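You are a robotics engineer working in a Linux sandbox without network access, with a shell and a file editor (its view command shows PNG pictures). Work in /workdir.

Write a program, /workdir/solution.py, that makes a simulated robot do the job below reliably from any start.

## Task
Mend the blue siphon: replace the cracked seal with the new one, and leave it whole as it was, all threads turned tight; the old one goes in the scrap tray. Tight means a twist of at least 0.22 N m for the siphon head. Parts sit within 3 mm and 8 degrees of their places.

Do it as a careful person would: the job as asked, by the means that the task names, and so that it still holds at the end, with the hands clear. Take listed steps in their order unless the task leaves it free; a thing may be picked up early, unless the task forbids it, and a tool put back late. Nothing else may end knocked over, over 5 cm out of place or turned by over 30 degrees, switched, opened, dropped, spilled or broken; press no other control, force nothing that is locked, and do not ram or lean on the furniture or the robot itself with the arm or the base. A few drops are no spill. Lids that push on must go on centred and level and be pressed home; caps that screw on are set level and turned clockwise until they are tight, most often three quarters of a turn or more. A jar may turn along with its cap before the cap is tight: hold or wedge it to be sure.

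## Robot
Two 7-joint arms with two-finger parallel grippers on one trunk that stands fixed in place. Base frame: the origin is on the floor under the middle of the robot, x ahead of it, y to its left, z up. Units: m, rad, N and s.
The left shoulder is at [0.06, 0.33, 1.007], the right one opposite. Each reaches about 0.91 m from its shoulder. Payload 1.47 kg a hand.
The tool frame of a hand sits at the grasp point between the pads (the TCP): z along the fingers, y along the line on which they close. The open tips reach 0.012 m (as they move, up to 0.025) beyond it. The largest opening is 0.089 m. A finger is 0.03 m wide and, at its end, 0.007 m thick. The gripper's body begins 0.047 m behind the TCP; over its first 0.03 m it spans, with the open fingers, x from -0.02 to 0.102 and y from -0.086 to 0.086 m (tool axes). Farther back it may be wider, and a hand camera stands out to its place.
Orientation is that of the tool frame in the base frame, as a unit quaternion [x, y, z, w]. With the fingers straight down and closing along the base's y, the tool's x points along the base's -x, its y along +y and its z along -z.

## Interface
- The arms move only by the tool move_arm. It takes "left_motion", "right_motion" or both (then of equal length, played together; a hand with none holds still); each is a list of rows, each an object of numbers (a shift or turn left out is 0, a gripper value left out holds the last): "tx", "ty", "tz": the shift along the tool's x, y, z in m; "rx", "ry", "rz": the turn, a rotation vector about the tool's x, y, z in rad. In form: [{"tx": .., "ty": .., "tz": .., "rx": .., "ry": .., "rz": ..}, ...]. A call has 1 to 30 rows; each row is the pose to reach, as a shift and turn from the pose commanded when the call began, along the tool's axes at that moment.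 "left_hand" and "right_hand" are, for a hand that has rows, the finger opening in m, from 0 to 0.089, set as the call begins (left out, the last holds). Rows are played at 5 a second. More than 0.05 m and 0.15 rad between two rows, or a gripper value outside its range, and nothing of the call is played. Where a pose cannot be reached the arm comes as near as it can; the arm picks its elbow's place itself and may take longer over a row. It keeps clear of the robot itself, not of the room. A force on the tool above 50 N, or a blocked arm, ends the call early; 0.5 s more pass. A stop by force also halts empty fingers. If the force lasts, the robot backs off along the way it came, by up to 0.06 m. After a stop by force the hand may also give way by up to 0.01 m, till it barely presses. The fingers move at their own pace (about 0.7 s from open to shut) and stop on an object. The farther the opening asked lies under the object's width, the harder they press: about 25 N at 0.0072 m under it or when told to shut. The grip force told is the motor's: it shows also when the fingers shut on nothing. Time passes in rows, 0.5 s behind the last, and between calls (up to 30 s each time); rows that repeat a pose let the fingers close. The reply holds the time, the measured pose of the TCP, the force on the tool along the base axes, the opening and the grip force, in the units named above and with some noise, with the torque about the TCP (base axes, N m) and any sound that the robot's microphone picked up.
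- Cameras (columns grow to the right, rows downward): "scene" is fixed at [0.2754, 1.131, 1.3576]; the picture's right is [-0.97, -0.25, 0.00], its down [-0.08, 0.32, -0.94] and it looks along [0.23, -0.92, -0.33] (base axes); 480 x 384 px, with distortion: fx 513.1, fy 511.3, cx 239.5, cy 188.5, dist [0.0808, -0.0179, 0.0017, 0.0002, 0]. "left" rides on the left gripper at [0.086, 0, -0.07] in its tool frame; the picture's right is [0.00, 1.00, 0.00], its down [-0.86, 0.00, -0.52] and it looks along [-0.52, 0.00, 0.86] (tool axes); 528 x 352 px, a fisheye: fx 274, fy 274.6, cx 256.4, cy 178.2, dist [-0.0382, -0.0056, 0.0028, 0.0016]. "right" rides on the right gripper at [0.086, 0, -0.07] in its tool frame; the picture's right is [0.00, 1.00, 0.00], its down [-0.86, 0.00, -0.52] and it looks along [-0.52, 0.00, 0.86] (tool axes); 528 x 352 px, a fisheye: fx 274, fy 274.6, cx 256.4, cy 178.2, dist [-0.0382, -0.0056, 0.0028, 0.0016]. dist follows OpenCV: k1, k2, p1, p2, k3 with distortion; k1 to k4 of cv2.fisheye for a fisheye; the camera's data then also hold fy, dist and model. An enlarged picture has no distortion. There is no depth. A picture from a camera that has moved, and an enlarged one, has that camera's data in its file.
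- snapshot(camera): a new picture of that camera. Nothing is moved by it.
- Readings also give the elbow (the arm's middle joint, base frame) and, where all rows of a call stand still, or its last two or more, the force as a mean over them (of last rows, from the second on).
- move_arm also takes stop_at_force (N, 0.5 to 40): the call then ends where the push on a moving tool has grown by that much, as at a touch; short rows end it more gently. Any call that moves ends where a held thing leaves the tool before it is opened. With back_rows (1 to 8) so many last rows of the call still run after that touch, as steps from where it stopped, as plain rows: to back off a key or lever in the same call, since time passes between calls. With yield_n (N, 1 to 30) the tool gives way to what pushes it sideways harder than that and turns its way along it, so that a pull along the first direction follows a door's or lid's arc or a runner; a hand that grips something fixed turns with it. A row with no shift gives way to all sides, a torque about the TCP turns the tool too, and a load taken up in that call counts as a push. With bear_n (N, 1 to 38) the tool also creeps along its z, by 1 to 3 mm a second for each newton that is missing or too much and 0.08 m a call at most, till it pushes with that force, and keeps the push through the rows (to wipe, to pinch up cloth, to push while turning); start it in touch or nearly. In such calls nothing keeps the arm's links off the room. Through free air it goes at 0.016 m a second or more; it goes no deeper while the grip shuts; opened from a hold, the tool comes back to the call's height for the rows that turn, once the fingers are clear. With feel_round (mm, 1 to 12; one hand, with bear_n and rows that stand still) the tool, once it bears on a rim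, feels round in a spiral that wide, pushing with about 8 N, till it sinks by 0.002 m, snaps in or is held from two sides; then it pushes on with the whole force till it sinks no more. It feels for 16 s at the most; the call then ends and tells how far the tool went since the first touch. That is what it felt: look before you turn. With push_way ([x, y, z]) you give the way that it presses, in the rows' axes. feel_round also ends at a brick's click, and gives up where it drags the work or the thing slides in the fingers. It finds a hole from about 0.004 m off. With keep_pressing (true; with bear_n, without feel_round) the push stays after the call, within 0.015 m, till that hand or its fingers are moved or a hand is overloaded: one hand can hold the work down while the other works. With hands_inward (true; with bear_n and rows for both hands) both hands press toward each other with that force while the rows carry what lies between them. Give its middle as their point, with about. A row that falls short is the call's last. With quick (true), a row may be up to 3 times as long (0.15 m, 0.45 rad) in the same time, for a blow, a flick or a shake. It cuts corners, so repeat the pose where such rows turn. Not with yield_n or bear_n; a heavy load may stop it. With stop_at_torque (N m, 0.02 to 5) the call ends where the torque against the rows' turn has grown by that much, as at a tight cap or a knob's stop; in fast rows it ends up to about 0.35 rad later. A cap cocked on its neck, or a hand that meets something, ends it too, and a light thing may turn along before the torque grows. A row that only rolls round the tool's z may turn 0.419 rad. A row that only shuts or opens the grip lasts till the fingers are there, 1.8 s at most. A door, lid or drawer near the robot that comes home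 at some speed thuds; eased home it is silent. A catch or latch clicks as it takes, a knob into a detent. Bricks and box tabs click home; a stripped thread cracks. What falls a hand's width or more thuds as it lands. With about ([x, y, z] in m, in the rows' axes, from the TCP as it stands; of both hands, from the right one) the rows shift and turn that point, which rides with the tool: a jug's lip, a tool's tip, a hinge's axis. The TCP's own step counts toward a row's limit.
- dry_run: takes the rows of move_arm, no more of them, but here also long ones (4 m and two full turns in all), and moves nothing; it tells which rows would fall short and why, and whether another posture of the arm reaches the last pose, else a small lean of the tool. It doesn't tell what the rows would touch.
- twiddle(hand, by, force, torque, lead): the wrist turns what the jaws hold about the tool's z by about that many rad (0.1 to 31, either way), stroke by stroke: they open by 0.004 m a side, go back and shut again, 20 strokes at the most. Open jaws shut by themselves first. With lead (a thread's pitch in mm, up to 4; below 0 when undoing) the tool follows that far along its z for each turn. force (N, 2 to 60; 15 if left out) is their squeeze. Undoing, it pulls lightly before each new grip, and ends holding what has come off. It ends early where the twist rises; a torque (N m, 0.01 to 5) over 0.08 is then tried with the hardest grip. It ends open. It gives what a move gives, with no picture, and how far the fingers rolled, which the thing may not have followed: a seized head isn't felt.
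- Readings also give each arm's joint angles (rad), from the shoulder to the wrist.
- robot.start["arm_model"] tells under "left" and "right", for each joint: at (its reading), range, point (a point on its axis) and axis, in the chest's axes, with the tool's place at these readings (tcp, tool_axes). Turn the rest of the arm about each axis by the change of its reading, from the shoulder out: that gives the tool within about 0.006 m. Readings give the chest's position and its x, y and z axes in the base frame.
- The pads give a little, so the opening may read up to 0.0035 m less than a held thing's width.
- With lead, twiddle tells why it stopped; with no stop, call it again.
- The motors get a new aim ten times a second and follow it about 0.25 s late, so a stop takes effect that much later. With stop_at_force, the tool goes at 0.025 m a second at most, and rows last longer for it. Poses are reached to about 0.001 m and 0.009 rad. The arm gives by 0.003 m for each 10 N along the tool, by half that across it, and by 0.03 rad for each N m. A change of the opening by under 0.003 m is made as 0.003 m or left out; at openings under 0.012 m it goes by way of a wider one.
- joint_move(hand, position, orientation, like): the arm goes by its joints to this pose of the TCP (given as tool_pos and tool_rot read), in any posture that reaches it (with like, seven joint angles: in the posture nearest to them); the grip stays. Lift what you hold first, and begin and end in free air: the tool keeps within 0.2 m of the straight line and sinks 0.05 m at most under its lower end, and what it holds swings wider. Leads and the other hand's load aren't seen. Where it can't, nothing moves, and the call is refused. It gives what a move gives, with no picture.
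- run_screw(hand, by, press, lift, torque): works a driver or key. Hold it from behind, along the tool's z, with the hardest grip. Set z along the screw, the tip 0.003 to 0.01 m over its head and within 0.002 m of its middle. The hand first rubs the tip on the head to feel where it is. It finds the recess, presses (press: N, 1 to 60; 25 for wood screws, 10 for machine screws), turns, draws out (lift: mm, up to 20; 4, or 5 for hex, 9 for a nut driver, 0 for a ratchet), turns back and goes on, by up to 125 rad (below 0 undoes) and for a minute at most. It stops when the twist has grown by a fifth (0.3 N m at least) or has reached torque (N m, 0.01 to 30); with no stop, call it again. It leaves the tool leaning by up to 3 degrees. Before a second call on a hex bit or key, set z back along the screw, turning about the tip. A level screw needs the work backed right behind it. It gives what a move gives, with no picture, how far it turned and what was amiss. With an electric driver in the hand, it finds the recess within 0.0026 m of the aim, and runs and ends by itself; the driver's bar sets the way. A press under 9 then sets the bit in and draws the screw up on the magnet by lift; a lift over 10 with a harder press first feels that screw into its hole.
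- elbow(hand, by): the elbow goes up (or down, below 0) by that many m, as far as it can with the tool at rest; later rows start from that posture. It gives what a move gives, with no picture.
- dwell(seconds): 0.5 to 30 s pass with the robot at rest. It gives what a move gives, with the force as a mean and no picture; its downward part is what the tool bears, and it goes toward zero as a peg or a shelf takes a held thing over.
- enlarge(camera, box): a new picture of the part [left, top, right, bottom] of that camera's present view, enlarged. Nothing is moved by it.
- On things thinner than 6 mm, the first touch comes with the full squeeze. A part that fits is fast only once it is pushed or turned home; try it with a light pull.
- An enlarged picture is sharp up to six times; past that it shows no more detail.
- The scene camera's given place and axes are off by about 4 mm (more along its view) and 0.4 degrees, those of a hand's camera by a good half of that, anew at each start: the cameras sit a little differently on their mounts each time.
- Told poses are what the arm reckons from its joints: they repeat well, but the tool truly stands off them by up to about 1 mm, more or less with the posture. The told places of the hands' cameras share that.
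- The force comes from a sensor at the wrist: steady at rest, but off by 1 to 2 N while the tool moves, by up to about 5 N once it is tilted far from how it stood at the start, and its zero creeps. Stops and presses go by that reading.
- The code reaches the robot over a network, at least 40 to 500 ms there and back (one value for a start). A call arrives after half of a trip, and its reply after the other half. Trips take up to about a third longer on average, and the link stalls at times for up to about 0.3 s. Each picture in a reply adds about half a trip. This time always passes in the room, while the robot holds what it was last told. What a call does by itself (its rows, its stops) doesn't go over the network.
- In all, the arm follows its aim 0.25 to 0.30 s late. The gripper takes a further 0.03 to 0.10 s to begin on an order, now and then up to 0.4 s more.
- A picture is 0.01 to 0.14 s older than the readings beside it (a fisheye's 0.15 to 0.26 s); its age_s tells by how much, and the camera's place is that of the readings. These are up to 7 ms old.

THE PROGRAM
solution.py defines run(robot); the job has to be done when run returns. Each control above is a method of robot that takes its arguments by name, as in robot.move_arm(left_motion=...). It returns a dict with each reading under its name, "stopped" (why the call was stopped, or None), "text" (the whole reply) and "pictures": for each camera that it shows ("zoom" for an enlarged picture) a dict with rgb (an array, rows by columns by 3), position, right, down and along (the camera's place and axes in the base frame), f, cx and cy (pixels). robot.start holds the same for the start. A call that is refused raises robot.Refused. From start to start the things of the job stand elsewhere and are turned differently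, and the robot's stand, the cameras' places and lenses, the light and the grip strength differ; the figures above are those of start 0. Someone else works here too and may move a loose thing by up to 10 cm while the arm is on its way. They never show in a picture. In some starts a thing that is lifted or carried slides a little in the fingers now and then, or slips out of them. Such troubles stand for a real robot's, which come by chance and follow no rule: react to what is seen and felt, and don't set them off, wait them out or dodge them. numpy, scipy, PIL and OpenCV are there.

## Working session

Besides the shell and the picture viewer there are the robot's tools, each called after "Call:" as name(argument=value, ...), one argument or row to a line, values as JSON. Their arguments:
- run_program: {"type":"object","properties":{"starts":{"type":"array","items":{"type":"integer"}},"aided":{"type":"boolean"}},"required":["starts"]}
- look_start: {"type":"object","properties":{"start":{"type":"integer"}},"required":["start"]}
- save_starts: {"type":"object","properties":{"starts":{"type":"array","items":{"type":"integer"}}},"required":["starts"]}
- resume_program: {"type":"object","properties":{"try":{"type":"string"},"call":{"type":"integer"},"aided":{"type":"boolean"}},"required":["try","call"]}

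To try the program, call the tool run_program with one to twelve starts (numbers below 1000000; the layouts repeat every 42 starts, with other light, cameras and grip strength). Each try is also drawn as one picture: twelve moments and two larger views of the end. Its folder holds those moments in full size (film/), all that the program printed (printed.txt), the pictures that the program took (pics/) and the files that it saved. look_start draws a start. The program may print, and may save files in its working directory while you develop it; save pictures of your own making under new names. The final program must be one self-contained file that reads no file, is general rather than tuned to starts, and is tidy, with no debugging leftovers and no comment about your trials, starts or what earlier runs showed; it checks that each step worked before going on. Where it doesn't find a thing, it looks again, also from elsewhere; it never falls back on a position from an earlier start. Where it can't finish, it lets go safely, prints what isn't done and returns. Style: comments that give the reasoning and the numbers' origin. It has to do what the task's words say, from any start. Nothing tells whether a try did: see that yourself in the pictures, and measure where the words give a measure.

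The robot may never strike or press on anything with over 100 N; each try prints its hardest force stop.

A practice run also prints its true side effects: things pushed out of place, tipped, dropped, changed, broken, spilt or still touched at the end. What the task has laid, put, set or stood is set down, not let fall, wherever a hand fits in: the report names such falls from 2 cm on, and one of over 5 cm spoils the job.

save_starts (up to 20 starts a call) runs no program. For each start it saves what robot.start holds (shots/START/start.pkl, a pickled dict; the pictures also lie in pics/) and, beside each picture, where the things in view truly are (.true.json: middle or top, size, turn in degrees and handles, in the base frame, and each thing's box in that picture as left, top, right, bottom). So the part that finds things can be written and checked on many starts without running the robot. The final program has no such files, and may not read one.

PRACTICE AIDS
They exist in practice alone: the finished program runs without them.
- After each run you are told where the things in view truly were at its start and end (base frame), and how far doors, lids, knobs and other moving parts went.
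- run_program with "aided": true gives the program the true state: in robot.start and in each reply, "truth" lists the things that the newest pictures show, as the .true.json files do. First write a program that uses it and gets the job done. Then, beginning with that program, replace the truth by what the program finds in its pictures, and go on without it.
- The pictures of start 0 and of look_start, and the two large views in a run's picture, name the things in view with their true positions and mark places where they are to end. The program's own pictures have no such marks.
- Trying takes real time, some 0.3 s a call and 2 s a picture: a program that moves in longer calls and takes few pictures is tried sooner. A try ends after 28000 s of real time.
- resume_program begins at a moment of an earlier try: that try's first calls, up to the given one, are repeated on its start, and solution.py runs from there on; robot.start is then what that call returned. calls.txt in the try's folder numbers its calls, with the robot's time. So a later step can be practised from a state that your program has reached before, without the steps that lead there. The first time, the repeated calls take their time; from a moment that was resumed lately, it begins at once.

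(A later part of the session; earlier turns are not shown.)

```bash
cd /workdir; ls; wc -l src/*.py solution.py; cat build.sh
```

```text
build.sh
cs.py
data.py
dev.py
e1.py
e10.py
e11.py
e2.py
e3.py
e4.py
e5.py
e6.py
e7.py
e8.py
e9.py
ed.py
geo.py
lg.sh
mk.sh
mkresume.py
mont.py
my
old
pics
probe.py
runs
shots
solution.py
src
start0
t1.py
t10.py
t11.py
t12.py
t13.py
t14.py
t15.py
t16.py
t17.py
t18.py
t19.py
t2.py
t20.py
t21.py
t22.py
t3.py
t4.py
t5.py
t6.py
t7.py
t8.py
t9.py
tab.py
   102 src/hooks.py
    68 src/hooks_v1.py
   150 src/p1_base.py
   149 src/p2_view.py
   169 src/p3_fine.py
   237 src/p4_arm.py
   809 src/p5_job.py
    16 src/x.py
    78 src/x_eng.py
    13 src/x_feel.py
    20 src/x_tol.py
  1514 solution.py
  3325 total
cd /workdir && cat src/p1_base.py src/p2_view.py src/p3_fine.py src/p4_arm.py src/p5_job.py ${1:+src/$1} > solution.py && python3 -c "import ast;ast.parse(open('/workdir/solution.py').read())"
```

```bash
cd /workdir; cat src/p1_base.py src/p4_arm.py
```

```text
"""Mend the blue siphon: swap its cracked seal for the new one.

The head is unscrewed and set aside, the brass valve that stands in the seal is set aside, the cracked seal
goes into the scrap tray, and the siphon is put together again as its instruction board shows: seal (stem
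down), valve, head. One hand holds the flask's neck while the other turns the head.

Lengths are in m, angles in rad, places in the base frame unless a comment says otherwise.
"""
from collections import namedtuple
from contextlib import suppress
from dataclasses import dataclass, replace
from itertools import product

import cv2
import numpy as np
from scipy.spatial.transform import Rotation

DEG = np.pi / 180
UP = np.array([0.0, 0.0, 1.0])


class Unfinished(Exception):
    """The job can't be taken any further; the message says why."""


class Dropped(Exception):
    """A part has slipped out of the fingers."""


def wrap(angle):
    return (angle + np.pi) % (2 * np.pi) - np.pi


def heading(angle):
    return np.array([np.cos(angle), np.sin(angle)])


def bearing(vector):
    return np.arctan2(vector[1], vector[0])


def yaw_of(axes):
    """The turn about the vertical of a frame whose y axis is about level."""
    return np.arctan2(-axes[0, 1], axes[1, 1])


def at(xy, z):
    """Points with these ground coordinates at height z."""
    xy = np.asarray(xy, float)[..., :2]
    xy, z = np.broadcast_arrays(xy, np.asarray(z, float)[..., None])
    return np.concatenate([xy, z[..., :1]], axis=-1)


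def apart(a, b):
    return float(np.hypot(a[0] - b[0], a[1] - b[1]))


# ---------------------------------------------------------------------------------------------------------
# The things. Their sizes are measured on enlarged pictures of them; their places are always looked up.
# ---------------------------------------------------------------------------------------------------------
TABLE = 0.74                      # height of the table top
LINER = TABLE + 0.004             # and of the floors of the dish and the tray
FLASK_RADIUS = 0.042
NECK_GRIP = TABLE + 0.145         # the neck is bare from 0.126 to 0.163 up, and a finger is 0.03 wide
NECK_WIDTH = 0.042
PITCH = 0.003                     # of the head's thread
THREAD = 1074 * DEG               # from where the thread starts to where the head is tight
LOOSE = PITCH * THREAD / (2 * np.pi)        # so it stands this much higher on the thread's start


def turned(*profile):
    """The corners of a round piece, from pairs of radius and height in mm."""
    circle = heading(np.arange(0, 360, 7.5) * DEG).T
    return np.concatenate([at(radius * circle, height) for radius, height in profile]) / 1000


def bar(width, *profile):
    """The corners of a flat piece, from its side view in mm."""
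    return np.array([(x, side * width / 2, z) for x, z in profile for side in (-1, 1)]) / 1000


@dataclass(eq=False)
class Thing:
    """Heights count from the thing's foot, except seat. The head's x axis points along its spout."""
    name: str
    shape: dict             # convex pieces, listed under the tone that sets them off from their surroundings
    radius: float
    top: float              # height of the edge by which it is located
    face: dict = None       # all that shows of it from above, where that isn't its shape
    yaws: tuple = (0,)      # the turns (degrees) at which it looks different
    leans: tuple = ()       # the leans (degrees) at which to look for it when it doesn't stand upright
    seat: float = 0.0       # height of its foot when it is home in the flask
    catch: float = 0.0      # it stops more than this short of its seat when it lands on the edge there
    band: float = 0.0       # the height at which it is gripped
    width: float = 0.0      # what the opening reads on it, lightly gripped
    gape: float = 0.0       # the opening on the way down

    def corners(self):
        return np.concatenate([piece for pieces in self.shape.values() for piece in pieces] + [np.zeros((1, 3))])


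HEAD = Thing("head", {"red": [bar(13.6, (1.7, 70.4), (-51.3, 63.9), (-51, 59.5), (3.5, 65.3)),
                              bar(13.6, (-51.3, 63.9), (-56.8, 53.9), (-55.5, 51.6), (-51, 59.5))],
                      "grey": [turned((24.3, 20), (24.3, 49), (23.4, 54), (22.3, 58), (19.5, 61), (10, 65))]},
             radius=0.026, top=0.052, yaws=range(0, 360, 10), leans=(-30, -15, 15, 30),
             seat=TABLE + 0.163, catch=0.005, band=0.0235, width=0.0488, gape=0.076)
VALVE = Thing("valve", {"yellow": [turned((5.2, 0), (5.9, 2), (5.9, 6)), turned((10.2, 6), (10.2, 17.9), (4, 19.6)),
                                   turned((4, 19), (4, 25))]},
              radius=0.0105, top=0.018, face={"yellow": [turned((10.35, 17), (10.35, 17.8))]}, leans=(20, 53, 90, 133),
              seat=TABLE + 0.183, catch=0.0035, band=0.012, width=0.0208, gape=0.044)
NEW_SEAL = Thing("new seal", {"red": [turned((10.5, 0), (10.5, 7)), turned((16.8, 7), (16.8, 17.5))]},
                 radius=0.017, top=0.018, leans=(20, 47, 90, 180),
                 seat=TABLE + 0.171, catch=0.005, band=0.012, width=0.0315, gape=0.052)
OLD_SEAL = replace(NEW_SEAL, name="cracked seal", shape={"dark": NEW_SEAL.shape["red"]})
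# The neck is located by the black hole in the floor of its bore, which is sharper than its chamfered rim.
NECK = Thing("flask", {"bright": [turned((19.55, 14.5), (19.55, 15))]}, radius=0.02, top=0.0058,
             face={"dark": [turned((3.9, 5.7), (3.9, 5.8))]}, seat=HEAD.seat)
TRAY = Thing("scrap tray", {"yellow": [bar(100, (-50, 27), (-50, 28), (50, 28), (50, 27))]},
             radius=0.071, top=0.028, yaws=range(0, 90, 5))
MENDED = [NECK, NEW_SEAL, VALVE, HEAD]          # from the bottom up


class Lie(namedtuple("Lie", "foot axes")):
    """How a thing lies: the place of its foot, and its axes."""

    def place(self, points):
        return self.foot + np.asarray(points) @ self.axes.T

    def shifted(self, by):
        return Lie(self.foot + by, self.axes)

    @property
    def upright(self):
        return self.axes[2, 2] > np.cos(8 * DEG)


def resting(thing, xy, floor, yaw=0.0, lean=0.0):
    """The lie that leans toward yaw, with the gripped band over xy and the lowest corner on the floor."""
    axes = Rotation.from_euler("yz", [lean, yaw]).as_matrix()
    return Lie(at(xy[:2] - thing.band * axes[:2, 2], floor - (thing.corners() @ axes[2]).min()), axes)


def middle(thing, lie):
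    return lie.place(thing.band * UP)


def floor_of(thing, lie):
    return lie.place(thing.corners())[:, 2].min()


# ---------------------------------------------------------------------------------------------------------
# The arms
# ---------------------------------------------------------------------------------------------------------
# A pose of the TCP. At tilt 0 the fingers point down and the hand's camera looks along the bearing yaw;
# tilt leans the hand about the line on which the fingers close, so that a round part stays upright in them.
# At tilt -90 degrees the fingers are level and point along yaw, with the camera underneath.
# yaw is not wrapped, because the last joint has only one turn: it says which way round the wrist is wound.
Pose = namedtuple("Pose", "pos yaw tilt")

CAMERA = np.array([0.086, 0.0, -0.07])      # in the tool frame
ARM_SPAN = 0.648                            # shoulder to wrist at full stretch, by robot.start["arm_model"]
WRIST_BACK, WRIST_SIDE = 0.247, 0.076       # the wrist lies so far behind the TCP and beside the tool's axis
ROW_TURN = 0.14                             # the rows' limit is 0.15 rad
FELL_SHORT = "the arm fell short"


def tool_axes(yaw, tilt=0.0):
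    c, s = np.cos(yaw), np.sin(yaw)
    return np.array([[-c, -s, 0], [-s, c, 0], [0, 0, -1.0]]) @ Rotation.from_rotvec([0, tilt, 0]).as_matrix()


def raised(pose, by):
    return pose._replace(pos=pose.pos + by * UP)


def between(a, b, share):
    return Pose(*(x + (y - x) * share for x, y in zip(a, b)))


def tip_length(opening):
    """How far the finger tips reach beyond the TCP: they swing on links of 0.055, so 0.012 to 0.025."""
    return np.sqrt(0.055**2 - (opening / 2 - 0.009)**2) - 0.030


class Arm:
    """One arm, driven by poses in the base frame.

    Rows count from the pose last commanded, which no reply tells. So that pose is reckoned here (aim_pos,
    aim_axes), and drawn toward the measured one after each free move: the next move then makes up for
    what friction and rounding have left over.
    """

    def __init__(self, robot, side):
        self.robot, self.side = robot, side
        self.sign = 1 if side == "left" else -1
        self.shoulder = np.array([0.06, 0.33 * self.sign, 1.007])
        self.read(robot.start)
        self.aim_pos, self.aim_axes = self.pos, self.axes
        self.opening = self.width
        self.pose = Pose(self.pos, self.wound(self.pos, self.measured_yaw(0.0)), 0.0)
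        self.load = None            # the part in the fingers
        self.grip = None            # and how it lies in the tool frame
        self.camera_error = None    # tool frame; known once the camera has seen a thing from two sides

    def read(self, reply):
        self.pos = np.array(reply[self.side + "_tool_pos"], float)
        self.axes = Rotation.from_quat(reply[self.side + "_tool_rot"]).as_matrix()
        self.joints = np.array(reply[self.side + "_joint angles"], float)
        self.width = reply[self.side + "_grip_width"]
        self.gripping = reply[self.side + "_gripper_force"] > 2       # empty fingers read under 0.5 N

    def measured_yaw(self, near):
        return near + wrap(yaw_of(self.axes) - near)

    def hold(self, part, lie):
        """Note a part as gripped. The pads have drawn it to the middle between them."""
        grip = Lie(self.axes.T @ (lie.foot - self.pos), self.axes.T @ lie.axes)
        self.load, self.grip = part, grip.shifted([0, -middle(part, grip)[1], 0])

    def carried(self):
        return Lie(self.pos + self.axes @ self.grip.foot, self.axes @ self.grip.axes)

    # What the arm can do ---------------------------------------------------------------------------------

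    def yaw_range(self, pos, margin=20 * DEG):
        """The last joint stops where the camera comes round between the hand and the shoulder."""
        middle = bearing(pos - self.shoulder) + self.sign * np.pi
        return middle - np.pi + margin, middle + np.pi - margin

    def wound(self, pos, yaw):
        """The same yaw, as the wrist has to be wound for it."""
        middle = np.mean(self.yaw_range(pos))
        return middle + wrap(yaw - middle)

    def slack(self, pose):
        """How much farther the arm could stretch."""
        along = tool_axes(pose.yaw, pose.tilt)[:, 2]
        way = pose.pos - WRIST_BACK * along - self.shoulder
        lengthwise = way @ along
        return ARM_SPAN - np.hypot(lengthwise, np.linalg.norm(way - lengthwise * along) - WRIST_SIDE)

    def within_reach(self, pose):
        """The pose, drawn in toward the shoulder as far as the arm needs."""
        inward = at(heading(bearing(self.shoulder - pose.pos)), 0.0)
        for _ in range(3):
            pose = pose._replace(pos=pose.pos + inward * max(0.0, 0.006 - self.slack(pose)))
        return pose

    # Moving ----------------------------------------------------------------------------------------------

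    def play(self, poses, opening=None, **options):
        """One call of move_arm through these poses. Returns why it stopped early, or None."""
        rows = [np.r_[self.aim_axes.T @ (pose.pos - self.aim_pos),
                      Rotation.from_matrix(self.aim_axes.T @ tool_axes(pose.yaw, pose.tilt)).as_rotvec()]
                for pose in poses]
        options[self.side + "_motion"] = [dict(zip(("tx", "ty", "tz", "rx", "ry", "rz"), map(float, row)))
                                          for row in rows]
        if opening is not None:
            options[self.side + "_hand"] = self.opening = float(opening)
        reply = self.robot.move_arm(**options)
        self.read(reply)
        first, last = self.pose, poses[-1]
        stopped = reply["stopped"]
        if stopped or np.linalg.norm(self.pos - last.pos) > 0.008:
            yaw = self.measured_yaw((first.yaw + last.yaw) / 2)
            tilt = np.arctan2(self.axes[2, 0], -self.axes[2, 2])
            self.pose, self.aim_pos, self.aim_axes = Pose(self.pos, yaw, tilt), self.pos, self.axes
            stopped = stopped or FELL_SHORT
        else:
            self.pose, self.aim_pos, self.aim_axes = last, last.pos, tool_axes(last.yaw, last.tilt)
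        if self.load and ("left the tool" in (stopped or "") or not self.gripping):
            raise Dropped(f"the {self.load.name} has slipped out of the fingers")
        return stopped

    def go(self, goal, step=0.035, turn_step=ROW_TURN, free=True, opening=None, **options):
        """Go straight to a pose. free: nothing pushes on the tool, so its reading shows the aim's error."""
        start = self.pose
        turn = np.hypot(goal.yaw - start.yaw, goal.tilt - start.tilt)
        count = int(np.ceil(max(np.linalg.norm(goal.pos - start.pos) / step, turn / turn_step, 1e-9)))
        poses = [self.within_reach(between(start, goal, i / count)) for i in range(1, count)] + [goal]
        # 20 rows turn by less than half a turn, beyond which a rotation vector is ambiguous.
        size = int(np.ceil(count / np.ceil(count / (20 if turn > 2.8 else 30))))
        for first in range(0, count, size):
            stopped = self.play(poses[first:first + size], opening if first == 0 else None, **options)
            if stopped:
                return stopped
        if free:
            self.aim_pos = self.aim_pos + 0.6 * (self.pos - self.aim_pos)
            error = Rotation.from_matrix(self.axes @ self.aim_axes.T).as_rotvec()
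            self.aim_axes = Rotation.from_rotvec(0.4 * error).as_matrix() @ self.aim_axes
        return None

    @property
    def twisted(self):
        """Joints 1 and 3 drift in opposite ways when the elbow passes over the shoulder. They end at 3.05."""
        return np.abs(self.joints[[0, 2]]).max() > 2.75

    def untwist(self):
        """Swing into the plain posture, with shoulder, elbow and wrist in one upright plane. Needs free air."""
        pose = self.pose
        like = [-self.sign * bearing(pose.pos - self.shoulder), 0.4, 0.0, 1.6, 0.0, 1.3,
                self.sign * (pose.yaw - np.mean(self.yaw_range(pose.pos)))]
        turn = Rotation.from_matrix(tool_axes(pose.yaw, pose.tilt))
        self.read(self.robot.joint_move(hand=self.side, position=pose.pos.tolist(),
                                        orientation=turn.as_quat().tolist(), like=np.array(like).tolist()))
        self.aim_pos, self.aim_axes = self.pos, self.axes

    def fingers(self, opening, rows=4):
        """Set the opening with the arm at rest; the fingers need up to 1.1 s, four rows and the pause after."""
        still = [dict(tx=0.0)] * rows
        self.read(self.robot.move_arm(**{self.side + "_motion": still, self.side + "_hand": float(opening)}))
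        self.opening = opening

    def feel_round(self, radius, push):
        """Let the tool feel for an opening under its load; it stays wherever that leaves it."""
        self.read(self.robot.move_arm(**{self.side + "_motion": [dict(tx=0.0)] * 3},
                                      feel_round=1000 * radius, bear_n=push))
        self.pose, self.aim_pos, self.aim_axes = self.pose._replace(pos=self.pos), self.pos, self.axes

    # Looking ---------------------------------------------------------------------------------------------

    def camera_shift(self):
        return np.zeros(3) if self.camera_error is None else self.axes @ self.camera_error

    def steady(self):
        """A picture is up to 0.26 s older than its readings, and the arm creeps on for about a second."""
        self.read(self.robot.dwell(seconds=0.8))

    def snapshot(self):
        self.steady()
        return View(self.robot.snapshot(camera=self.side)["pictures"][self.side], self.camera_shift())

    def close_up(self, point, radius):
        """An enlarged picture of a ball about this point."""
        lens = dict(self.robot.start["pictures"][self.side])
        # The camera looks 31 degrees inward from the fingers' direction.
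        mount = np.array([[0, -0.856, -0.517], [1, 0, 0], [0, -0.517, 0.856]])
        lens["position"] = self.pos + self.axes @ CAMERA
        lens["right"], lens["down"], lens["along"] = (self.axes @ mount).T
        view = View(lens)
        if not view.sees(point):
            return self.snapshot()
        half = max(lens["f"] * radius / np.linalg.norm(point - view.position), 40)
        size = np.array(view.rgb.shape[1::-1])
        box = np.r_[np.maximum(view.project(point) - half, 0), np.minimum(view.project(point) + half, size)]
        self.steady()
        reply = self.robot.enlarge(camera=self.side, box=[float(edge) for edge in box])
        return View(reply["pictures"]["zoom"], self.camera_shift())


# ---------------------------------------------------------------------------------------------------------
# Room for the hand
# ---------------------------------------------------------------------------------------------------------
Column = namedtuple("Column", "xy radius bottom top")

# Balls (x, y, z, radius in the tool frame) that cover the camera with its strut, the body and the wrist.
BODY_BALLS = [(*CAMERA, 0.026), (0.06, 0, -0.105, 0.02), (-0.045, 0, -0.13, 0.028), (0, 0, -0.2, 0.05),
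              (0, 0, -0.25, 0.05)] + [(0, y, z, 0.042) for y in (-0.018, 0.018) for z in (-0.1, -0.15)]


def hand_balls(opening, load=None, tips=True):
    """Balls that cover the hand and its load; without tips, only what lies behind the fingers."""
    balls = BODY_BALLS + [(0, side * (opening / 2 + 0.022), -0.06, 0.022) for side in (-1, 1)]
    if tips:
        for side in (-1, 1):
            balls.append((0, side * (opening / 2 + 0.012), -0.015, 0.017))
            balls += [(x, side * (opening / 2 + 0.005), tip_length(opening) - 0.008, 0.008) for x in (-0.008, 0.008)]
        if load is HEAD:
            balls += [(0, 0, 0.016, 0.031)] + [(x, 0, z, 0.018) for x in (-0.045, 0.045) for z in (-0.02, 0.005)]
        elif load:
            balls.append((0, 0, 0.0335 - load.radius, load.radius))
    return np.array(balls, float)


def clearance(poses, balls, columns, board):
    """For each pose, the least gap between the balls and the columns or the instruction board."""
    centres = np.array([pose.pos + balls[:, :3] @ tool_axes(pose.yaw, pose.tilt).T for pose in poses])
    # The board's foot runs across the table at x = board; it leans back by more than 25 degrees.
    gaps = (board - centres[..., 0]) * np.cos(25 * DEG) + (centres[..., 2] - TABLE) * np.sin(25 * DEG)
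    for column in columns:
        beside = np.linalg.norm(centres[..., :2] - column.xy, axis=-1) - column.radius
        over = np.maximum(centres[..., 2] - column.top, column.bottom - centres[..., 2])
        outside = np.hypot(np.maximum(beside, 0), np.maximum(over, 0))
        gaps = np.minimum(gaps, outside + np.minimum(np.maximum(beside, over), 0))
    return (gaps - balls[:, 3]).min(axis=1)
```

```bash
cd /workdir; cat src/p5_job.py
```

```text
# ---------------------------------------------------------------------------------------------------------
# The work place: where things are, and how the hands get about among them
# ---------------------------------------------------------------------------------------------------------
# A part is carried with the opening asked this far under its width: 16 N on metal, 6 N on rubber. Fingers
# asked to shut farther would snap after a part that slips, and shoot it away like a cherry stone.
PINCH = 0.003
CLAMP = 0.01            # the full force, for turning the head and holding the flask against that
HOVER = 0.04            # the hand stops this far above a grip or a set-down
BITE = 0.004            # the finger tips reach this far past a part's band: 0.002 short of what it sits in
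# Where a thing lies in the tool frame when it is measured: 13 degrees off straight below the camera, which is
# as near as the picture's edge allows. A wrong height then shifts the result by under a quarter of itself.
SIGHT = np.array([0.055, 0.0, 0.065])


def has_heading(part, lie):
    """Whether the part, as it lies, has to be gripped at certain yaws only."""
    return part is HEAD or abs(lie.axes[2, 2]) < np.cos(8 * DEG)


def endwise(axis):
    """Whether the fingers close along a part whose axis in the tool frame is this."""
    return abs(axis[1]) > 0.7


def grip_pose(part, lie, yaw, tilt):
    """The pose that has the part's band between the finger tips, with their lower corner clear."""
    along, band = tool_axes(yaw, tilt)[:, 2], middle(part, lie)
    tips = band + BITE * along
    lowest = band[2] - BITE
    if not lie.upright and band[2] < TABLE + 0.1:
        lowest = floor_of(part, lie) + 0.001
    tips[2] = max(tips[2], lowest + 0.015 * abs(np.sin(tilt)))      # a finger is 0.03 wide
    return Pose(tips - tip_length(part.width) * along, yaw, tilt)


class Bench:
    def __init__(self, robot):
        self.robot = robot
        self.arms = [Arm(robot, "left"), Arm(robot, "right")]
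        self.lies = {}              # by thing; a part in a hand has none
        self.stack = [NECK, OLD_SEAL, VALVE, HEAD]      # what is home in the flask, from the bottom up
        self.dish = None
        self.bare = None            # the cells of FIELD where nothing stands
        self.board = None
        self.failed_grips = []      # place and yaw of each

    @property
    def flask(self):
        return self.lies[NECK].foot[:2]

    def survey(self):
        """Find flask, tray and new seal roughly: in the first pictures, else in more from other places."""
        views = [View(picture) for picture in self.robot.start["pictures"].values()]
        for x, y in ((None, None), (0.42, 0.3), (0.33, 0.36), (0.52, 0.22)):
            if x:
                views = [View(self.robot.snapshot(camera="scene")["pictures"]["scene"])]
                for arm in self.arms:
                    pos = np.array([x, y * arm.sign, 1.22])
                    arm.go(arm.within_reach(Pose(pos, arm.wound(pos, bearing([0.7 - x, -y * arm.sign])), 0.0)))
                    views.append(arm.snapshot())
            flask = spot_flask(views)
            if flask is None:
                continue
            self.bare = bare_table(views, flask)
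            tray, self.dish = spot_tray(views, self.bare), spot_new_seal(views, self.bare)
            if tray is not None and self.dish is not None:
                self.board = spot_board(self.bare)
                self.lies = {thing: resting(thing, flask, thing.seat) for thing in self.stack}
                self.lies[TRAY] = resting(TRAY, tray, TABLE)
                self.lies[NEW_SEAL] = resting(NEW_SEAL, self.dish, LINER)
                return
        raise Unfinished("the siphon, the new seal or the scrap tray is nowhere to be seen")

    def support(self, point):
        """What a part at this point is on."""
        if point[2] > TABLE + 0.1:
            return "flask"
        if apart(point, self.lies[TRAY].foot) < 0.05:
            return "tray"
        return "dish" if apart(point, self.dish) < 0.04 else "table"

    def columns(self, *skipped):
        """What the hands have to keep clear of."""
        things = [("table", Column(np.zeros(2), 2.0, 0.0, TABLE)),
                  ("tray", Column(self.lies[TRAY].foot[:2], TRAY.radius, TABLE, TABLE + TRAY.top)),
                  ("dish", Column(self.dish, 0.061, TABLE, TABLE + 0.012))]
        things += [("flask", Column(self.flask, radius, TABLE, TABLE + top))
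                   for radius, top in ((0.044, 0.1), (0.033, 0.117), (0.022, 0.178))]
        for part in (HEAD, VALVE, OLD_SEAL, NEW_SEAL):
            if part in self.lies:
                lie = self.lies[part]
                heights = lie.place(part.corners())[:, 2]
                things.append((part, Column(middle(part, lie)[:2], part.radius, heights.min(), heights.max())))
                if part is HEAD:        # lever and spout stand out by 0.06, on opposite sides
                    things += [(part, Column(lie.place([x, 0, 0.04])[:2], 0.012, heights.min() + 0.02, heights.max()))
                               for x in (-0.05, -0.033, 0.033, 0.05)]
        return [column for name, column in things if name not in skipped]

    # Getting about ---------------------------------------------------------------------------------------

    def cross(self, arm, goal):
        """Go to a pose: straight if the way is clear, else up, across and down, no higher than needed."""
        balls, columns, start = hand_balls(arm.opening, arm.load), self.columns(), arm.pose
        # A load goes up and down straight, clear of whatever stands round its place.
        for level in (max if arm.load else min)(start.pos[2], goal.pos[2]) + np.arange(0, 0.4, 0.01):
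            # Turning a hand that is tilted far would flip its wrist over, so it tilts only at the ends.
            corners = [arm.within_reach(Pose(at(end.pos, max(level, end.pos[2])), end.yaw, min(end.tilt, 20 * DEG)))
                       for end in (start, goal)]
            way = [arm.within_reach(between(*corners, share)) for share in np.linspace(0, 1, 30)]
            if clearance(way, balls, columns, self.board).min() > 0.015:
                break
        detours = [corner for corner, end in zip(corners, (start, goal))
                   if np.linalg.norm(corner.pos - end.pos) > 0.004 or corner.tilt < end.tilt]
        for leg in detours + [goal]:
            stopped = arm.go(leg, step=0.025 if arm.load else 0.04)
            if stopped:
                return stopped
        return None

    def travel(self, arm, goal):
        """Arrive at a pose with room left in the joints."""
        stopped = self.cross(arm, goal)
        if stopped == FELL_SHORT or arm.twisted:
            # At this height a load that sinks by 0.05 in the swing still passes over the siphon.
            self.cross(arm, arm.within_reach(Pose(at(arm.pose.pos, 1.13), arm.pose.yaw, 0.0)))
            with suppress(self.robot.Refused):
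                arm.untwist()
            stopped = self.cross(arm, goal)
        if stopped:
            raise Unfinished(f"the {arm.side} arm was stopped on its way: {stopped}")

    @staticmethod
    def rest_pose(arm):
        """Out of the other hand's way, with the camera toward the work."""
        pos = np.array([0.31, 0.40 * arm.sign, 1.15])
        return Pose(pos, arm.wound(pos, -55 * DEG * arm.sign), 0.0)

    def parked(self, arm):
        return apart(arm.pose.pos, self.rest_pose(arm).pos) < 0.01

    def park(self, arm):
        if not self.parked(arm):
            self.travel(arm, self.rest_pose(arm))

    def other(self, arm):
        return self.arms[arm is self.arms[0]]

    def stances(self, arm, part, lie, tilt, yaws=None):
        """Pairs of cost and pose, the best first, with which this arm can hold the part as it lies."""
        band = middle(part, lie)
        if yaws is None:
            yaws = np.arange(*arm.yaw_range(band), 10 * DEG)
        if not len(yaws):
            return []
        poses = [grip_pose(part, lie, yaw, tilt) for yaw in yaws]
        touched = [part, self.support(band), "table"] + (self.stack if self.support(band) == "flask" else [])
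        body = clearance(poses, hand_balls(part.gape, tips=False), self.columns(part), self.board)
        # The tips may come closer than the body: they go down by feel, and the columns round off square things.
        tips = clearance(poses, hand_balls(part.gape), self.columns(*touched), self.board)
        slack = np.array([min(arm.slack(pose), arm.slack(raised(pose, HOVER))) for pose in poses])
        # A centimetre less room or reach than is comfortable weighs as much as a whole turn of the wrist.
        cost = (100 * np.maximum(0.03 - np.minimum(body, tips), 0) + 100 * np.maximum(0.02 - slack, 0)
                + np.abs(np.array(yaws) - arm.pose.yaw) / (2 * np.pi))
        # A grip that has failed here before comes after all others.
        for xy, yaw in self.failed_grips:
            cost += 100 * (apart(xy, band) < 0.01) * (np.abs(np.sin(np.array(yaws) - yaw)) < 0.3)
        return [(cost[i], poses[i]) for i in np.argsort(cost) if body[i] > 0.003 and slack[i] > 0.006]

    # Measuring -------------------------------------------------------------------------------------------

    def look_poses(self, arm, point, yaw, radius):
        """The poses that have the point on the line of SIGHT, from as near as there is room, yaw's first."""
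        balls, columns = hand_balls(arm.opening, arm.load), self.columns()
        low, high = arm.yaw_range(point, 15 * DEG)
        yaws = sorted(np.arange(low + (yaw - low) % (10 * DEG), high, 10 * DEG), key=lambda y: abs(y - yaw))
        best = []
        # A tilted hand reaches farther. At SIGHT itself, the picture's edge lies 0.045 from the point.
        for tilt, distance in product((0, 13, 26, 39), (1.0, 1.4, 1.8, 2.2)):
            sight = CAMERA + distance * max(1.0, radius / 0.045) * (SIGHT - CAMERA)
            poses = [Pose(point - tool_axes(y, tilt * DEG) @ sight, y, tilt * DEG) for y in yaws]
            gaps = clearance(poses, balls, columns, self.board)
            poses = [pose for pose, gap in zip(poses, gaps) if gap > 0.012 and arm.slack(pose) > 0.006]
            best = max(best, poses, key=len)
            if len(best) > 4:
                break
        return best

    def look(self, arm, thing, guess, pose):
        """From this pose: the view, and the thing's lie in it or None."""
        self.travel(arm, pose)
        view = arm.close_up(guess.place(thing.top * UP), 0.075 if thing is HEAD else thing.radius + 0.025)
        return view, recognise(view, thing, guess, 0.035 if thing is HEAD else 0.025)

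    def calibrate(self, arm, thing, guess, poses):
        """Find how far the camera is off its told place, from two sides of a thing of known height."""
        pair = max(((a, b) for a in poses for b in poses),
                   key=lambda pair: abs(wrap(pair[0].yaw - pair[1].yaw)) - 0.1 * abs(pair[1].yaw - poses[0].yaw)
                   - 0.05 * abs(pair[0].yaw - arm.pose.yaw))
        axes, feet = [], []
        for pose in pair:
            lie = self.look(arm, thing, guess, pose)[1]
            if lie is None or not lie.upright:
                return
            axes.append(arm.axes)
            feet.append(lie.foot)
        # The error turns with the hand while the thing stays: feet[i] + axes[i] @ error is the same twice.
        error = np.linalg.solve(np.vstack([(axes[0] - axes[1])[:2], axes[0][2] + axes[1][2]]),
                                np.r_[(feet[1] - feet[0])[:2], 2 * guess.foot[2] - feet[0][2] - feet[1][2]])
        if np.linalg.norm(error) < 0.012:           # any more, and the thing was moved in between
            arm.camera_error = error

    def measure(self, arm, thing, guess, yaw):
        """The thing's lie, if it is near the guess, else None."""
        for _ in range(4):
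            poses = self.look_poses(arm, guess.place(thing.top * UP), yaw, thing.radius)
            if not poses:
                return None
            view, lie = self.look(arm, thing, guess, poses[0])
            if lie is None:
                return None
            lie = levelled(view, thing, lie, floor_of(thing, guess))
            centred = apart(middle(thing, lie), middle(thing, guess)) < 0.008
            if arm.camera_error is None and lie.upright and len(poses) > 4:
                self.calibrate(arm, thing, lie, self.look_poses(arm, lie.place(thing.top * UP), yaw, thing.radius))
            elif centred:
                break
            guess = lie
        return lie

    def scan(self, arm, thing, xy, floor, yaw):
        """The likeliest lies of the thing, up to three, that a wide look around xy shows."""
        point = at(xy, floor + thing.top)
        poses = self.look_poses(arm, point, yaw, 0.1)
        if not poses:
            return []
        self.travel(arm, poses[0])
        view = arm.close_up(point, 0.13 + thing.radius)
        lies = [resting(thing, xy, floor, yaw * DEG) for yaw in thing.yaws]
        lies += [resting(thing, xy, floor, yaw * DEG, np.pi / 2) for yaw in range(0, 360, 30) if 90 in thing.leans]
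        found = []
        for score, lie in match(view, thing.shape, lies, 0.12, count=3):
            xy = middle(thing, lie)[:2]
            if score > 0.5 and all(apart(xy, other.foot) > 0.025 for other in found):
                if floor < TABLE + 0.1 and thing.leans:     # the table's paint round it tells what it lies on
                    ring = at(xy + (thing.radius + 0.009) * heading(np.arange(0, 360, 10) * DEG).T, TABLE)
                    floor = TABLE if view.share("table", ring[None]).mean() > 0.25 else LINER
                found.append(resting(thing, xy, floor))
        return found[:3]

    def guesses(self, arm, thing, yaw):
        """Where to look for a thing: at its place, around that from two sides, then in a ring of fields."""
        last = self.lies[thing]
        yield last
        xy, floor = middle(thing, last)[:2], floor_of(thing, last)
        fields = [(xy, floor, 0.0), (xy, floor, np.pi)]
        if thing is not NECK:
            fields += [(xy, TABLE, 0.0), (xy, TABLE, np.pi)] * bool(floor > TABLE + 0.1)
            fields += [(xy + 0.17 * heading(angle), TABLE, 0.0) for angle in np.arange(0, 360, 60) * DEG]
        for centre, floor, turn in fields:
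            yield from self.scan(arm, thing, centre, floor, arm.wound(at(centre, 0), yaw + turn))

    def find(self, arm, thing, yaw=None):
        """Bring the thing's lie up to date, also where it has been moved or has fallen."""
        yaw = arm.pose.yaw if yaw is None else yaw
        for guess in self.guesses(arm, thing, yaw):
            lie = self.measure(arm, thing, guess, yaw)
            if lie is not None:
                self.lies[thing] = lie
                if thing is NEW_SEAL and abs(lie.foot[2] - LINER) < 0.001 and self.support(lie.foot) == "table":
                    self.dish = lie.foot[:2]        # the dish has been moved with the seal in it
< truncated lines 271-510 >
...t)
        if stances and np.isfinite(self.lower(arm, self.set_pose(arm, xy, LINER, stances[0][1].yaw, tilt))):
            self.let_go(arm, LINER)
            self.find(arm, TRAY)        # it may have been moved while the hand was on its way
        else:
            self.set_aside(arm)

    def put_in_flask(self, arm):
        part, tilt = arm.load, righting_tilt(arm.grip.axes[:, 2])
        stances = self.stances(arm, part, resting(part, self.flask, part.seat), tilt)
        if stances:
            self.find_flask(arm, stances[0][1].yaw)
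            stances = self.stances(arm, part, resting(part, self.flask, part.seat), tilt)
        if stances and self.is_next(part) and self.insert(arm, stances[0][1].yaw, tilt):
            self.let_go(arm, part.seat)
        else:
            self.set_aside(arm)

    def is_next(self, part):
        """Whether the flask holds just what belongs under this part."""
        return self.stack + [part] == MENDED[:len(self.stack) + 1]

    def rests_on(self, part):
        return self.support(middle(part, self.lies[part]))

    def check(self, arm, part):
        """Look at a part that has left the fingers, and note whether it is home."""
        lie = self.find(arm, part)
        # Upright and within its play of the opening's middle, a seal or valve can only be in that opening.
        if (part is not HEAD and self.is_next(part) and lie.upright and self.rests_on(part) == "flask"
                and apart(lie.foot, self.lies[self.stack[-1]].foot) < 0.003):
            self.stack.append(part)

    def move(self, part, goal):
        """One try at bringing a loose part to its goal: "table", "tray" or "flask"."""
        # Only what stands upright is gripped truly enough to go into the flask.
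        if goal == "flask" and not self.lies[part].upright:
            goal = "table"
        options = self.choose_hand(part, goal)
        if not options:         # then it is set aside first, where there is more room
            goal, options = "table", self.choose_hand(part, "table")
        if not options:
            raise Unfinished(f"neither hand has the reach and the room to move the {part.name}")
        arm, pose = options[0]
        if self.take(arm, part, pose):
            {"table": self.set_aside, "tray": self.put_in_tray, "flask": self.put_in_flask}[goal](arm)
            self.check(arm, part)

    def note(self, *a):
        pass

    # Holding the flask -----------------------------------------------------------------------------------

    def neck_pose(self, yaw, back=0.0):
        # 0.003 short of the axis, the camera under the hand stays 0.005 off the flask's body.
        return Pose(at(self.flask - (0.003 + back) * heading(yaw), NECK_GRIP), yaw, -90 * DEG)

    def holding_yaw(self):
        """The bearing along which the holder reaches for the neck: from its own side, clear of the rest."""
        holder = self.holder
        straight = bearing(at(self.flask, 0) - holder.shoulder)
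        options = []
        for swing in np.arange(30, 91, 5) * DEG:
            yaw = holder.wound(at(self.flask, 0), straight - holder.sign * swing)
            way = [self.neck_pose(yaw, back) for back in np.arange(0, 0.13, 0.02)]
            gap = clearance(way, hand_balls(0.075), self.columns("flask", "table", *self.stack), self.board).min()
            if gap > 0 and holder.slack(way[0]) > 0.01:
                options.append((100 * max(0.015 - gap, 0) + 100 * max(0.05 - holder.slack(way[0]), 0)
                                + abs(swing - 55 * DEG) + 3 * max(abs(wrap(yaw)) - 75 * DEG, 0), yaw))
        if not options:
            raise Unfinished("there is no way to the flask's neck for the holding hand")
        return min(options)[1]

    def hold_flask(self, look_yaw=None):
        """The holder grips the neck; the turner's camera guides it and then measures the held flask."""
        holder = self.holder
        self.park(holder)
        self.find_flask(self.turner, look_yaw)
        for _ in range(3):
            yaw, before = self.holding_yaw(), self.flask
            self.holding = True
            stopped = (holder.go(raised(self.neck_pose(yaw, 0.2), 0.08), opening=0.075)
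                       or holder.go(self.neck_pose(yaw, 0.09)))
            self.find_flask(self.turner, look_yaw)
            if not (stopped or apart(before, self.flask) > 0.02 or holder.go(self.neck_pose(yaw, 0.07))
                    or holder.go(self.neck_pose(yaw), step=0.005, stop_at_force=5)):
                holder.fingers(NECK_WIDTH - CLAMP)
                if abs(holder.width - NECK_WIDTH) < 0.005:
                    self.find_flask(self.turner, look_yaw)
                    return
            self.let_flask_go()
            self.find_flask(self.turner, look_yaw)
        raise Unfinished("the flask's neck could not be gripped")

    def let_flask_go(self):
        if not self.holding:
            return
        holder, start = self.holder, self.holder.pose
        self.holding = False
        holder.fingers(0.075)
        back = at(-heading(start.yaw), 0.0)
        holder.go(start._replace(pos=start.pos + 0.09 * back), step=0.02)
        holder.go(raised(start._replace(pos=start.pos + 0.2 * back), 0.08))
        holder.go(self.rest_pose(holder))

    # The thread ------------------------------------------------------------------------------------------

    def turn_head(self, turn):
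        """Note that the head has turned, anticlockwise above 0, and followed its thread."""
        lie = self.lies[HEAD]
        self.undone += turn
        self.lies[HEAD] = resting(HEAD, lie.foot, HEAD.seat + LOOSE * np.clip(self.undone / THREAD, 0, 1),
                                  yaw_of(lie.axes) + turn)

    def grip_head(self, which):
        """Grip the head on the flask, at the lowest (0) or the highest (-1) yaw that suits."""
        turner = self.turner
        for _ in range(3):
            lie = self.lies[HEAD]
            pose = grip_pose(HEAD, lie, self.grip_yaws(turner, HEAD, lie)[which], 0.0)
            turner.go(raised(pose, 0.06)._replace(yaw=turner.pose.yaw))
            turner.go(raised(pose, 0.06))
            if self.close_on(turner, HEAD, pose, CLAMP):
                return
            self.find_flask(turner)
        raise Unfinished("the head could not be gripped")

    def stroke(self, turn, **options):
        """Turn the gripped head, following the thread. Returns why the stroke stopped early, or None."""
        turner, start = self.turner, self.turner.pose
        rise = LOOSE * (np.clip((self.undone + turn) / THREAD, 0, 1) - np.clip(self.undone / THREAD, 0, 1))
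        stopped = turner.go(Pose(start.pos + rise * UP, start.yaw + turn, 0.0), free=False, **options)
        self.turn_head(turner.pose.yaw - start.yaw)
        return stopped

    def leave_head(self):
        """Let the head go, and see by its lever how far it has really turned: it may slip in the fingers."""
        turner, lie = self.turner, self.lies[HEAD]
        turner.fingers(HEAD.gape)
        turner.go(raised(turner.pose, 0.06), step=0.02)
        view = turner.close_up(lie.place(HEAD.top * UP), 0.07)
        lies = [resting(HEAD, lie.foot, lie.foot[2], yaw_of(lie.axes) + slip * DEG) for slip in range(-90, 91, 10)]
        share, seen = settle(view, HEAD.shape, match(view, HEAD.shape, lies, 0.005)[0][1], SLIDE, SPIN)
        self.note("slip", share, wrap(yaw_of(seen.axes) - yaw_of(lie.axes)) / DEG)
        if share > 0.3:
            self.turn_head(wrap(yaw_of(seen.axes) - yaw_of(lie.axes)))

    def take_head_off(self):
        turner = self.turner
        self.park(self.holder)
        turner.fingers(HEAD.gape)
        self.hold_flask()
        if self.first_yaw is None:
            self.first_yaw = yaw_of(self.lies[HEAD].axes)
        high = turner.yaw_range(at(self.flask, 0), 12 * DEG)[1]
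        for _ in range(14):         # a stroke is half a turn or more, so this is twice the thread
            self.grip_head(0)
            self.stroke(min(high - turner.pose.yaw, max(THREAD + 45 * DEG - self.undone, 60 * DEG)))
            if self.undone > THREAD + 20 * DEG:
                # A light pull shows whether the thread has let go.
                seated = turner.pose
                if not turner.go(raised(seated, 0.005), step=0.001, free=False, stop_at_force=4):
                    turner.go(seated, step=0.002, free=False, stop_at_force=4)
                    break
                turner.go(seated, free=False)
            self.leave_head()
        else:
            raise Unfinished("the head doesn't come off")
        self.let_flask_go()
        turner.fingers(HEAD.width - PINCH)
        self.lift(turner, HEAD)
        self.set_aside(turner)
        self.find(turner, HEAD)

    def set_head_on(self):
        """Fetch the head and set it on the thread's start. True with it there, still gripped, and the flask held."""
        turner, lie = self.turner, self.lies[HEAD]
        # The thread takes the head at any yaw and is tight THREAD later: so this yaw ends as the first one was.
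        turn = self.first_yaw + THREAD - yaw_of(lie.axes)
        low, high = turner.yaw_range(at(self.flask, 0), 12 * DEG)
        yaws = [yaw + np.array([0, -15, 15]) * DEG for yaw in self.grip_yaws(turner, HEAD, lie)]
        stances = [(cost + 3 * abs(np.sin(pose.yaw - yaw_of(lie.axes))), pose) for cost, pose in
                   self.stances(turner, HEAD, lie, 0.0, np.concatenate(yaws))
                   if low + 15 * DEG < turner.wound(at(self.flask, 0), pose.yaw + turn) < high - 5 * DEG]
        if not (lie.upright and stances):
            self.move(HEAD, "table")
            return False
        if not self.take(turner, HEAD, min(stances, key=lambda stance: stance[0])[1]):
            return False
        yaw = turner.wound(at(self.flask, 0), turner.pose.yaw + self.first_yaw + THREAD - yaw_of(turner.carried().axes))
        self.hold_flask(yaw)
        if self.is_next(HEAD):
            pose = self.set_pose(turner, self.flask, HEAD.seat + LOOSE, yaw, 0.0)
            short = self.lower(turner, pose)
            # The collar has a third of a millimetre of play. Metal slides on metal, and the flask is held.
            for _ in range(3):
                self.note("short", short * 1000, (turner.carried().foot[:2] - self.flask) * 1000)
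                if HEAD.catch < short < HEAD.catch + 0.007:
                    turner.feel_round(0.004, 8)
                    short = turner.pos[2] - pose.pos[2]
            if -0.005 < short <= HEAD.catch:
                lie = turner.carried()
                self.shift_flask(lie.foot[:2] - self.flask)
                self.lies[HEAD] = resting(HEAD, self.flask, HEAD.seat + LOOSE, yaw_of(lie.axes))
                self.stack.append(HEAD)
                self.undone, turner.load = THREAD, None
                turner.fingers(HEAD.width - CLAMP)
                return True
            turner.go(raised(turner.pose, HOVER + 0.02), step=0.005)
        self.let_flask_go()
        self.set_aside(turner)
        self.find(turner, HEAD)
        return False

    def screw_head_down(self):
        """Turn the gripped head until the twist rises. True if that was at the thread's end."""
        turner = self.turner
        low = turner.yaw_range(at(self.flask, 0), 12 * DEG)[0]
        stopped = None
        for _ in range(12):
            # The twist builds up over the last 28 degrees, by 0.0135 N m each. These are turned slowly, so that
            # the stop at 0.3 N m, which takes effect 0.25 s late, leaves about 0.35: well over the 0.22 asked.
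            fast = min(turner.pose.yaw - low, self.undone - 45 * DEG)
            if fast > DEG:
                stopped = self.stroke(-fast, stop_at_torque=0.3)
            slow = min(turner.pose.yaw - low, self.undone + 2 * np.pi)
            if not stopped and slow > DEG:
                stopped = self.stroke(-slow, stop_at_torque=0.3, turn_step=0.04)
            self.leave_head()
            self.note("undone", self.undone / DEG, stopped)
            if stopped or self.undone < -350 * DEG:     # a thread that took late ends up to a turn later
                break
            self.grip_head(-1)
        self.let_flask_go()
        return bool(stopped) and self.undone < 60 * DEG

    # The whole -------------------------------------------------------------------------------------------

    def step(self):
        """Do what comes next, going by where the parts were last seen. So a step that failed is done again."""
        askew = [part for part in (HEAD, VALVE, NEW_SEAL) if part not in self.stack and self.rests_on(part) == "flask"]
        if HEAD in self.stack:
            self.take_head_off()
        elif askew:
            self.move(askew[0], "table")
        elif OLD_SEAL in self.stack and VALVE in self.stack:
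            self.move(VALVE, "table")
        elif self.rests_on(OLD_SEAL) != "tray":
            self.move(OLD_SEAL, "tray")
        elif NEW_SEAL not in self.stack:
            self.move(NEW_SEAL, "flask")
        elif VALVE not in self.stack:
            self.move(VALVE, "flask")
        elif self.set_head_on():
            self.tight = self.screw_head_down()

    def mend(self):
        self.survey()
        self.turner, self.holder = sorted(self.arms, key=lambda arm: apart(arm.shoulder, self.flask))
        for _ in range(24):         # six steps where nothing goes wrong
            try:
                self.step()
            except Dropped:
                self.recover()
            if self.tight:
                for arm in self.arms:
                    self.park(arm)
                return
        raise Unfinished("the same step keeps failing")

    def give_up(self):
        """Set down what is in the hands, let the flask go and draw back, each as far as that still works."""
        troubles = Unfinished, Dropped, self.robot.Refused
        with suppress(*troubles):
            self.let_flask_go()
        for arm in self.arms:
            with suppress(*troubles):
                if arm.load:
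                    self.set_aside(arm)
                arm.fingers(HEAD.gape)
                if self.lies:
                    self.park(arm)

    def undone_steps(self):
        steps = {"the cracked seal into the scrap tray": OLD_SEAL in self.lies and self.rests_on(OLD_SEAL) == "tray",
                 "the new seal into the flask": NEW_SEAL in self.stack,
                 "the valve into the new seal": NEW_SEAL in self.stack and VALVE in self.stack,
                 "the head back on, tight": self.tight}
        return [step for step, done in steps.items() if not done]


def run(robot):
    job = Job(robot)
    try:
        job.mend()
    except (Unfinished, Dropped, robot.Refused) as trouble:
        print(f"Stopped: {trouble}.")
        job.give_up()
    left = job.undone_steps()
    print("Not done: " + "; ".join(left) + "." if left else "The siphon is mended.")
```

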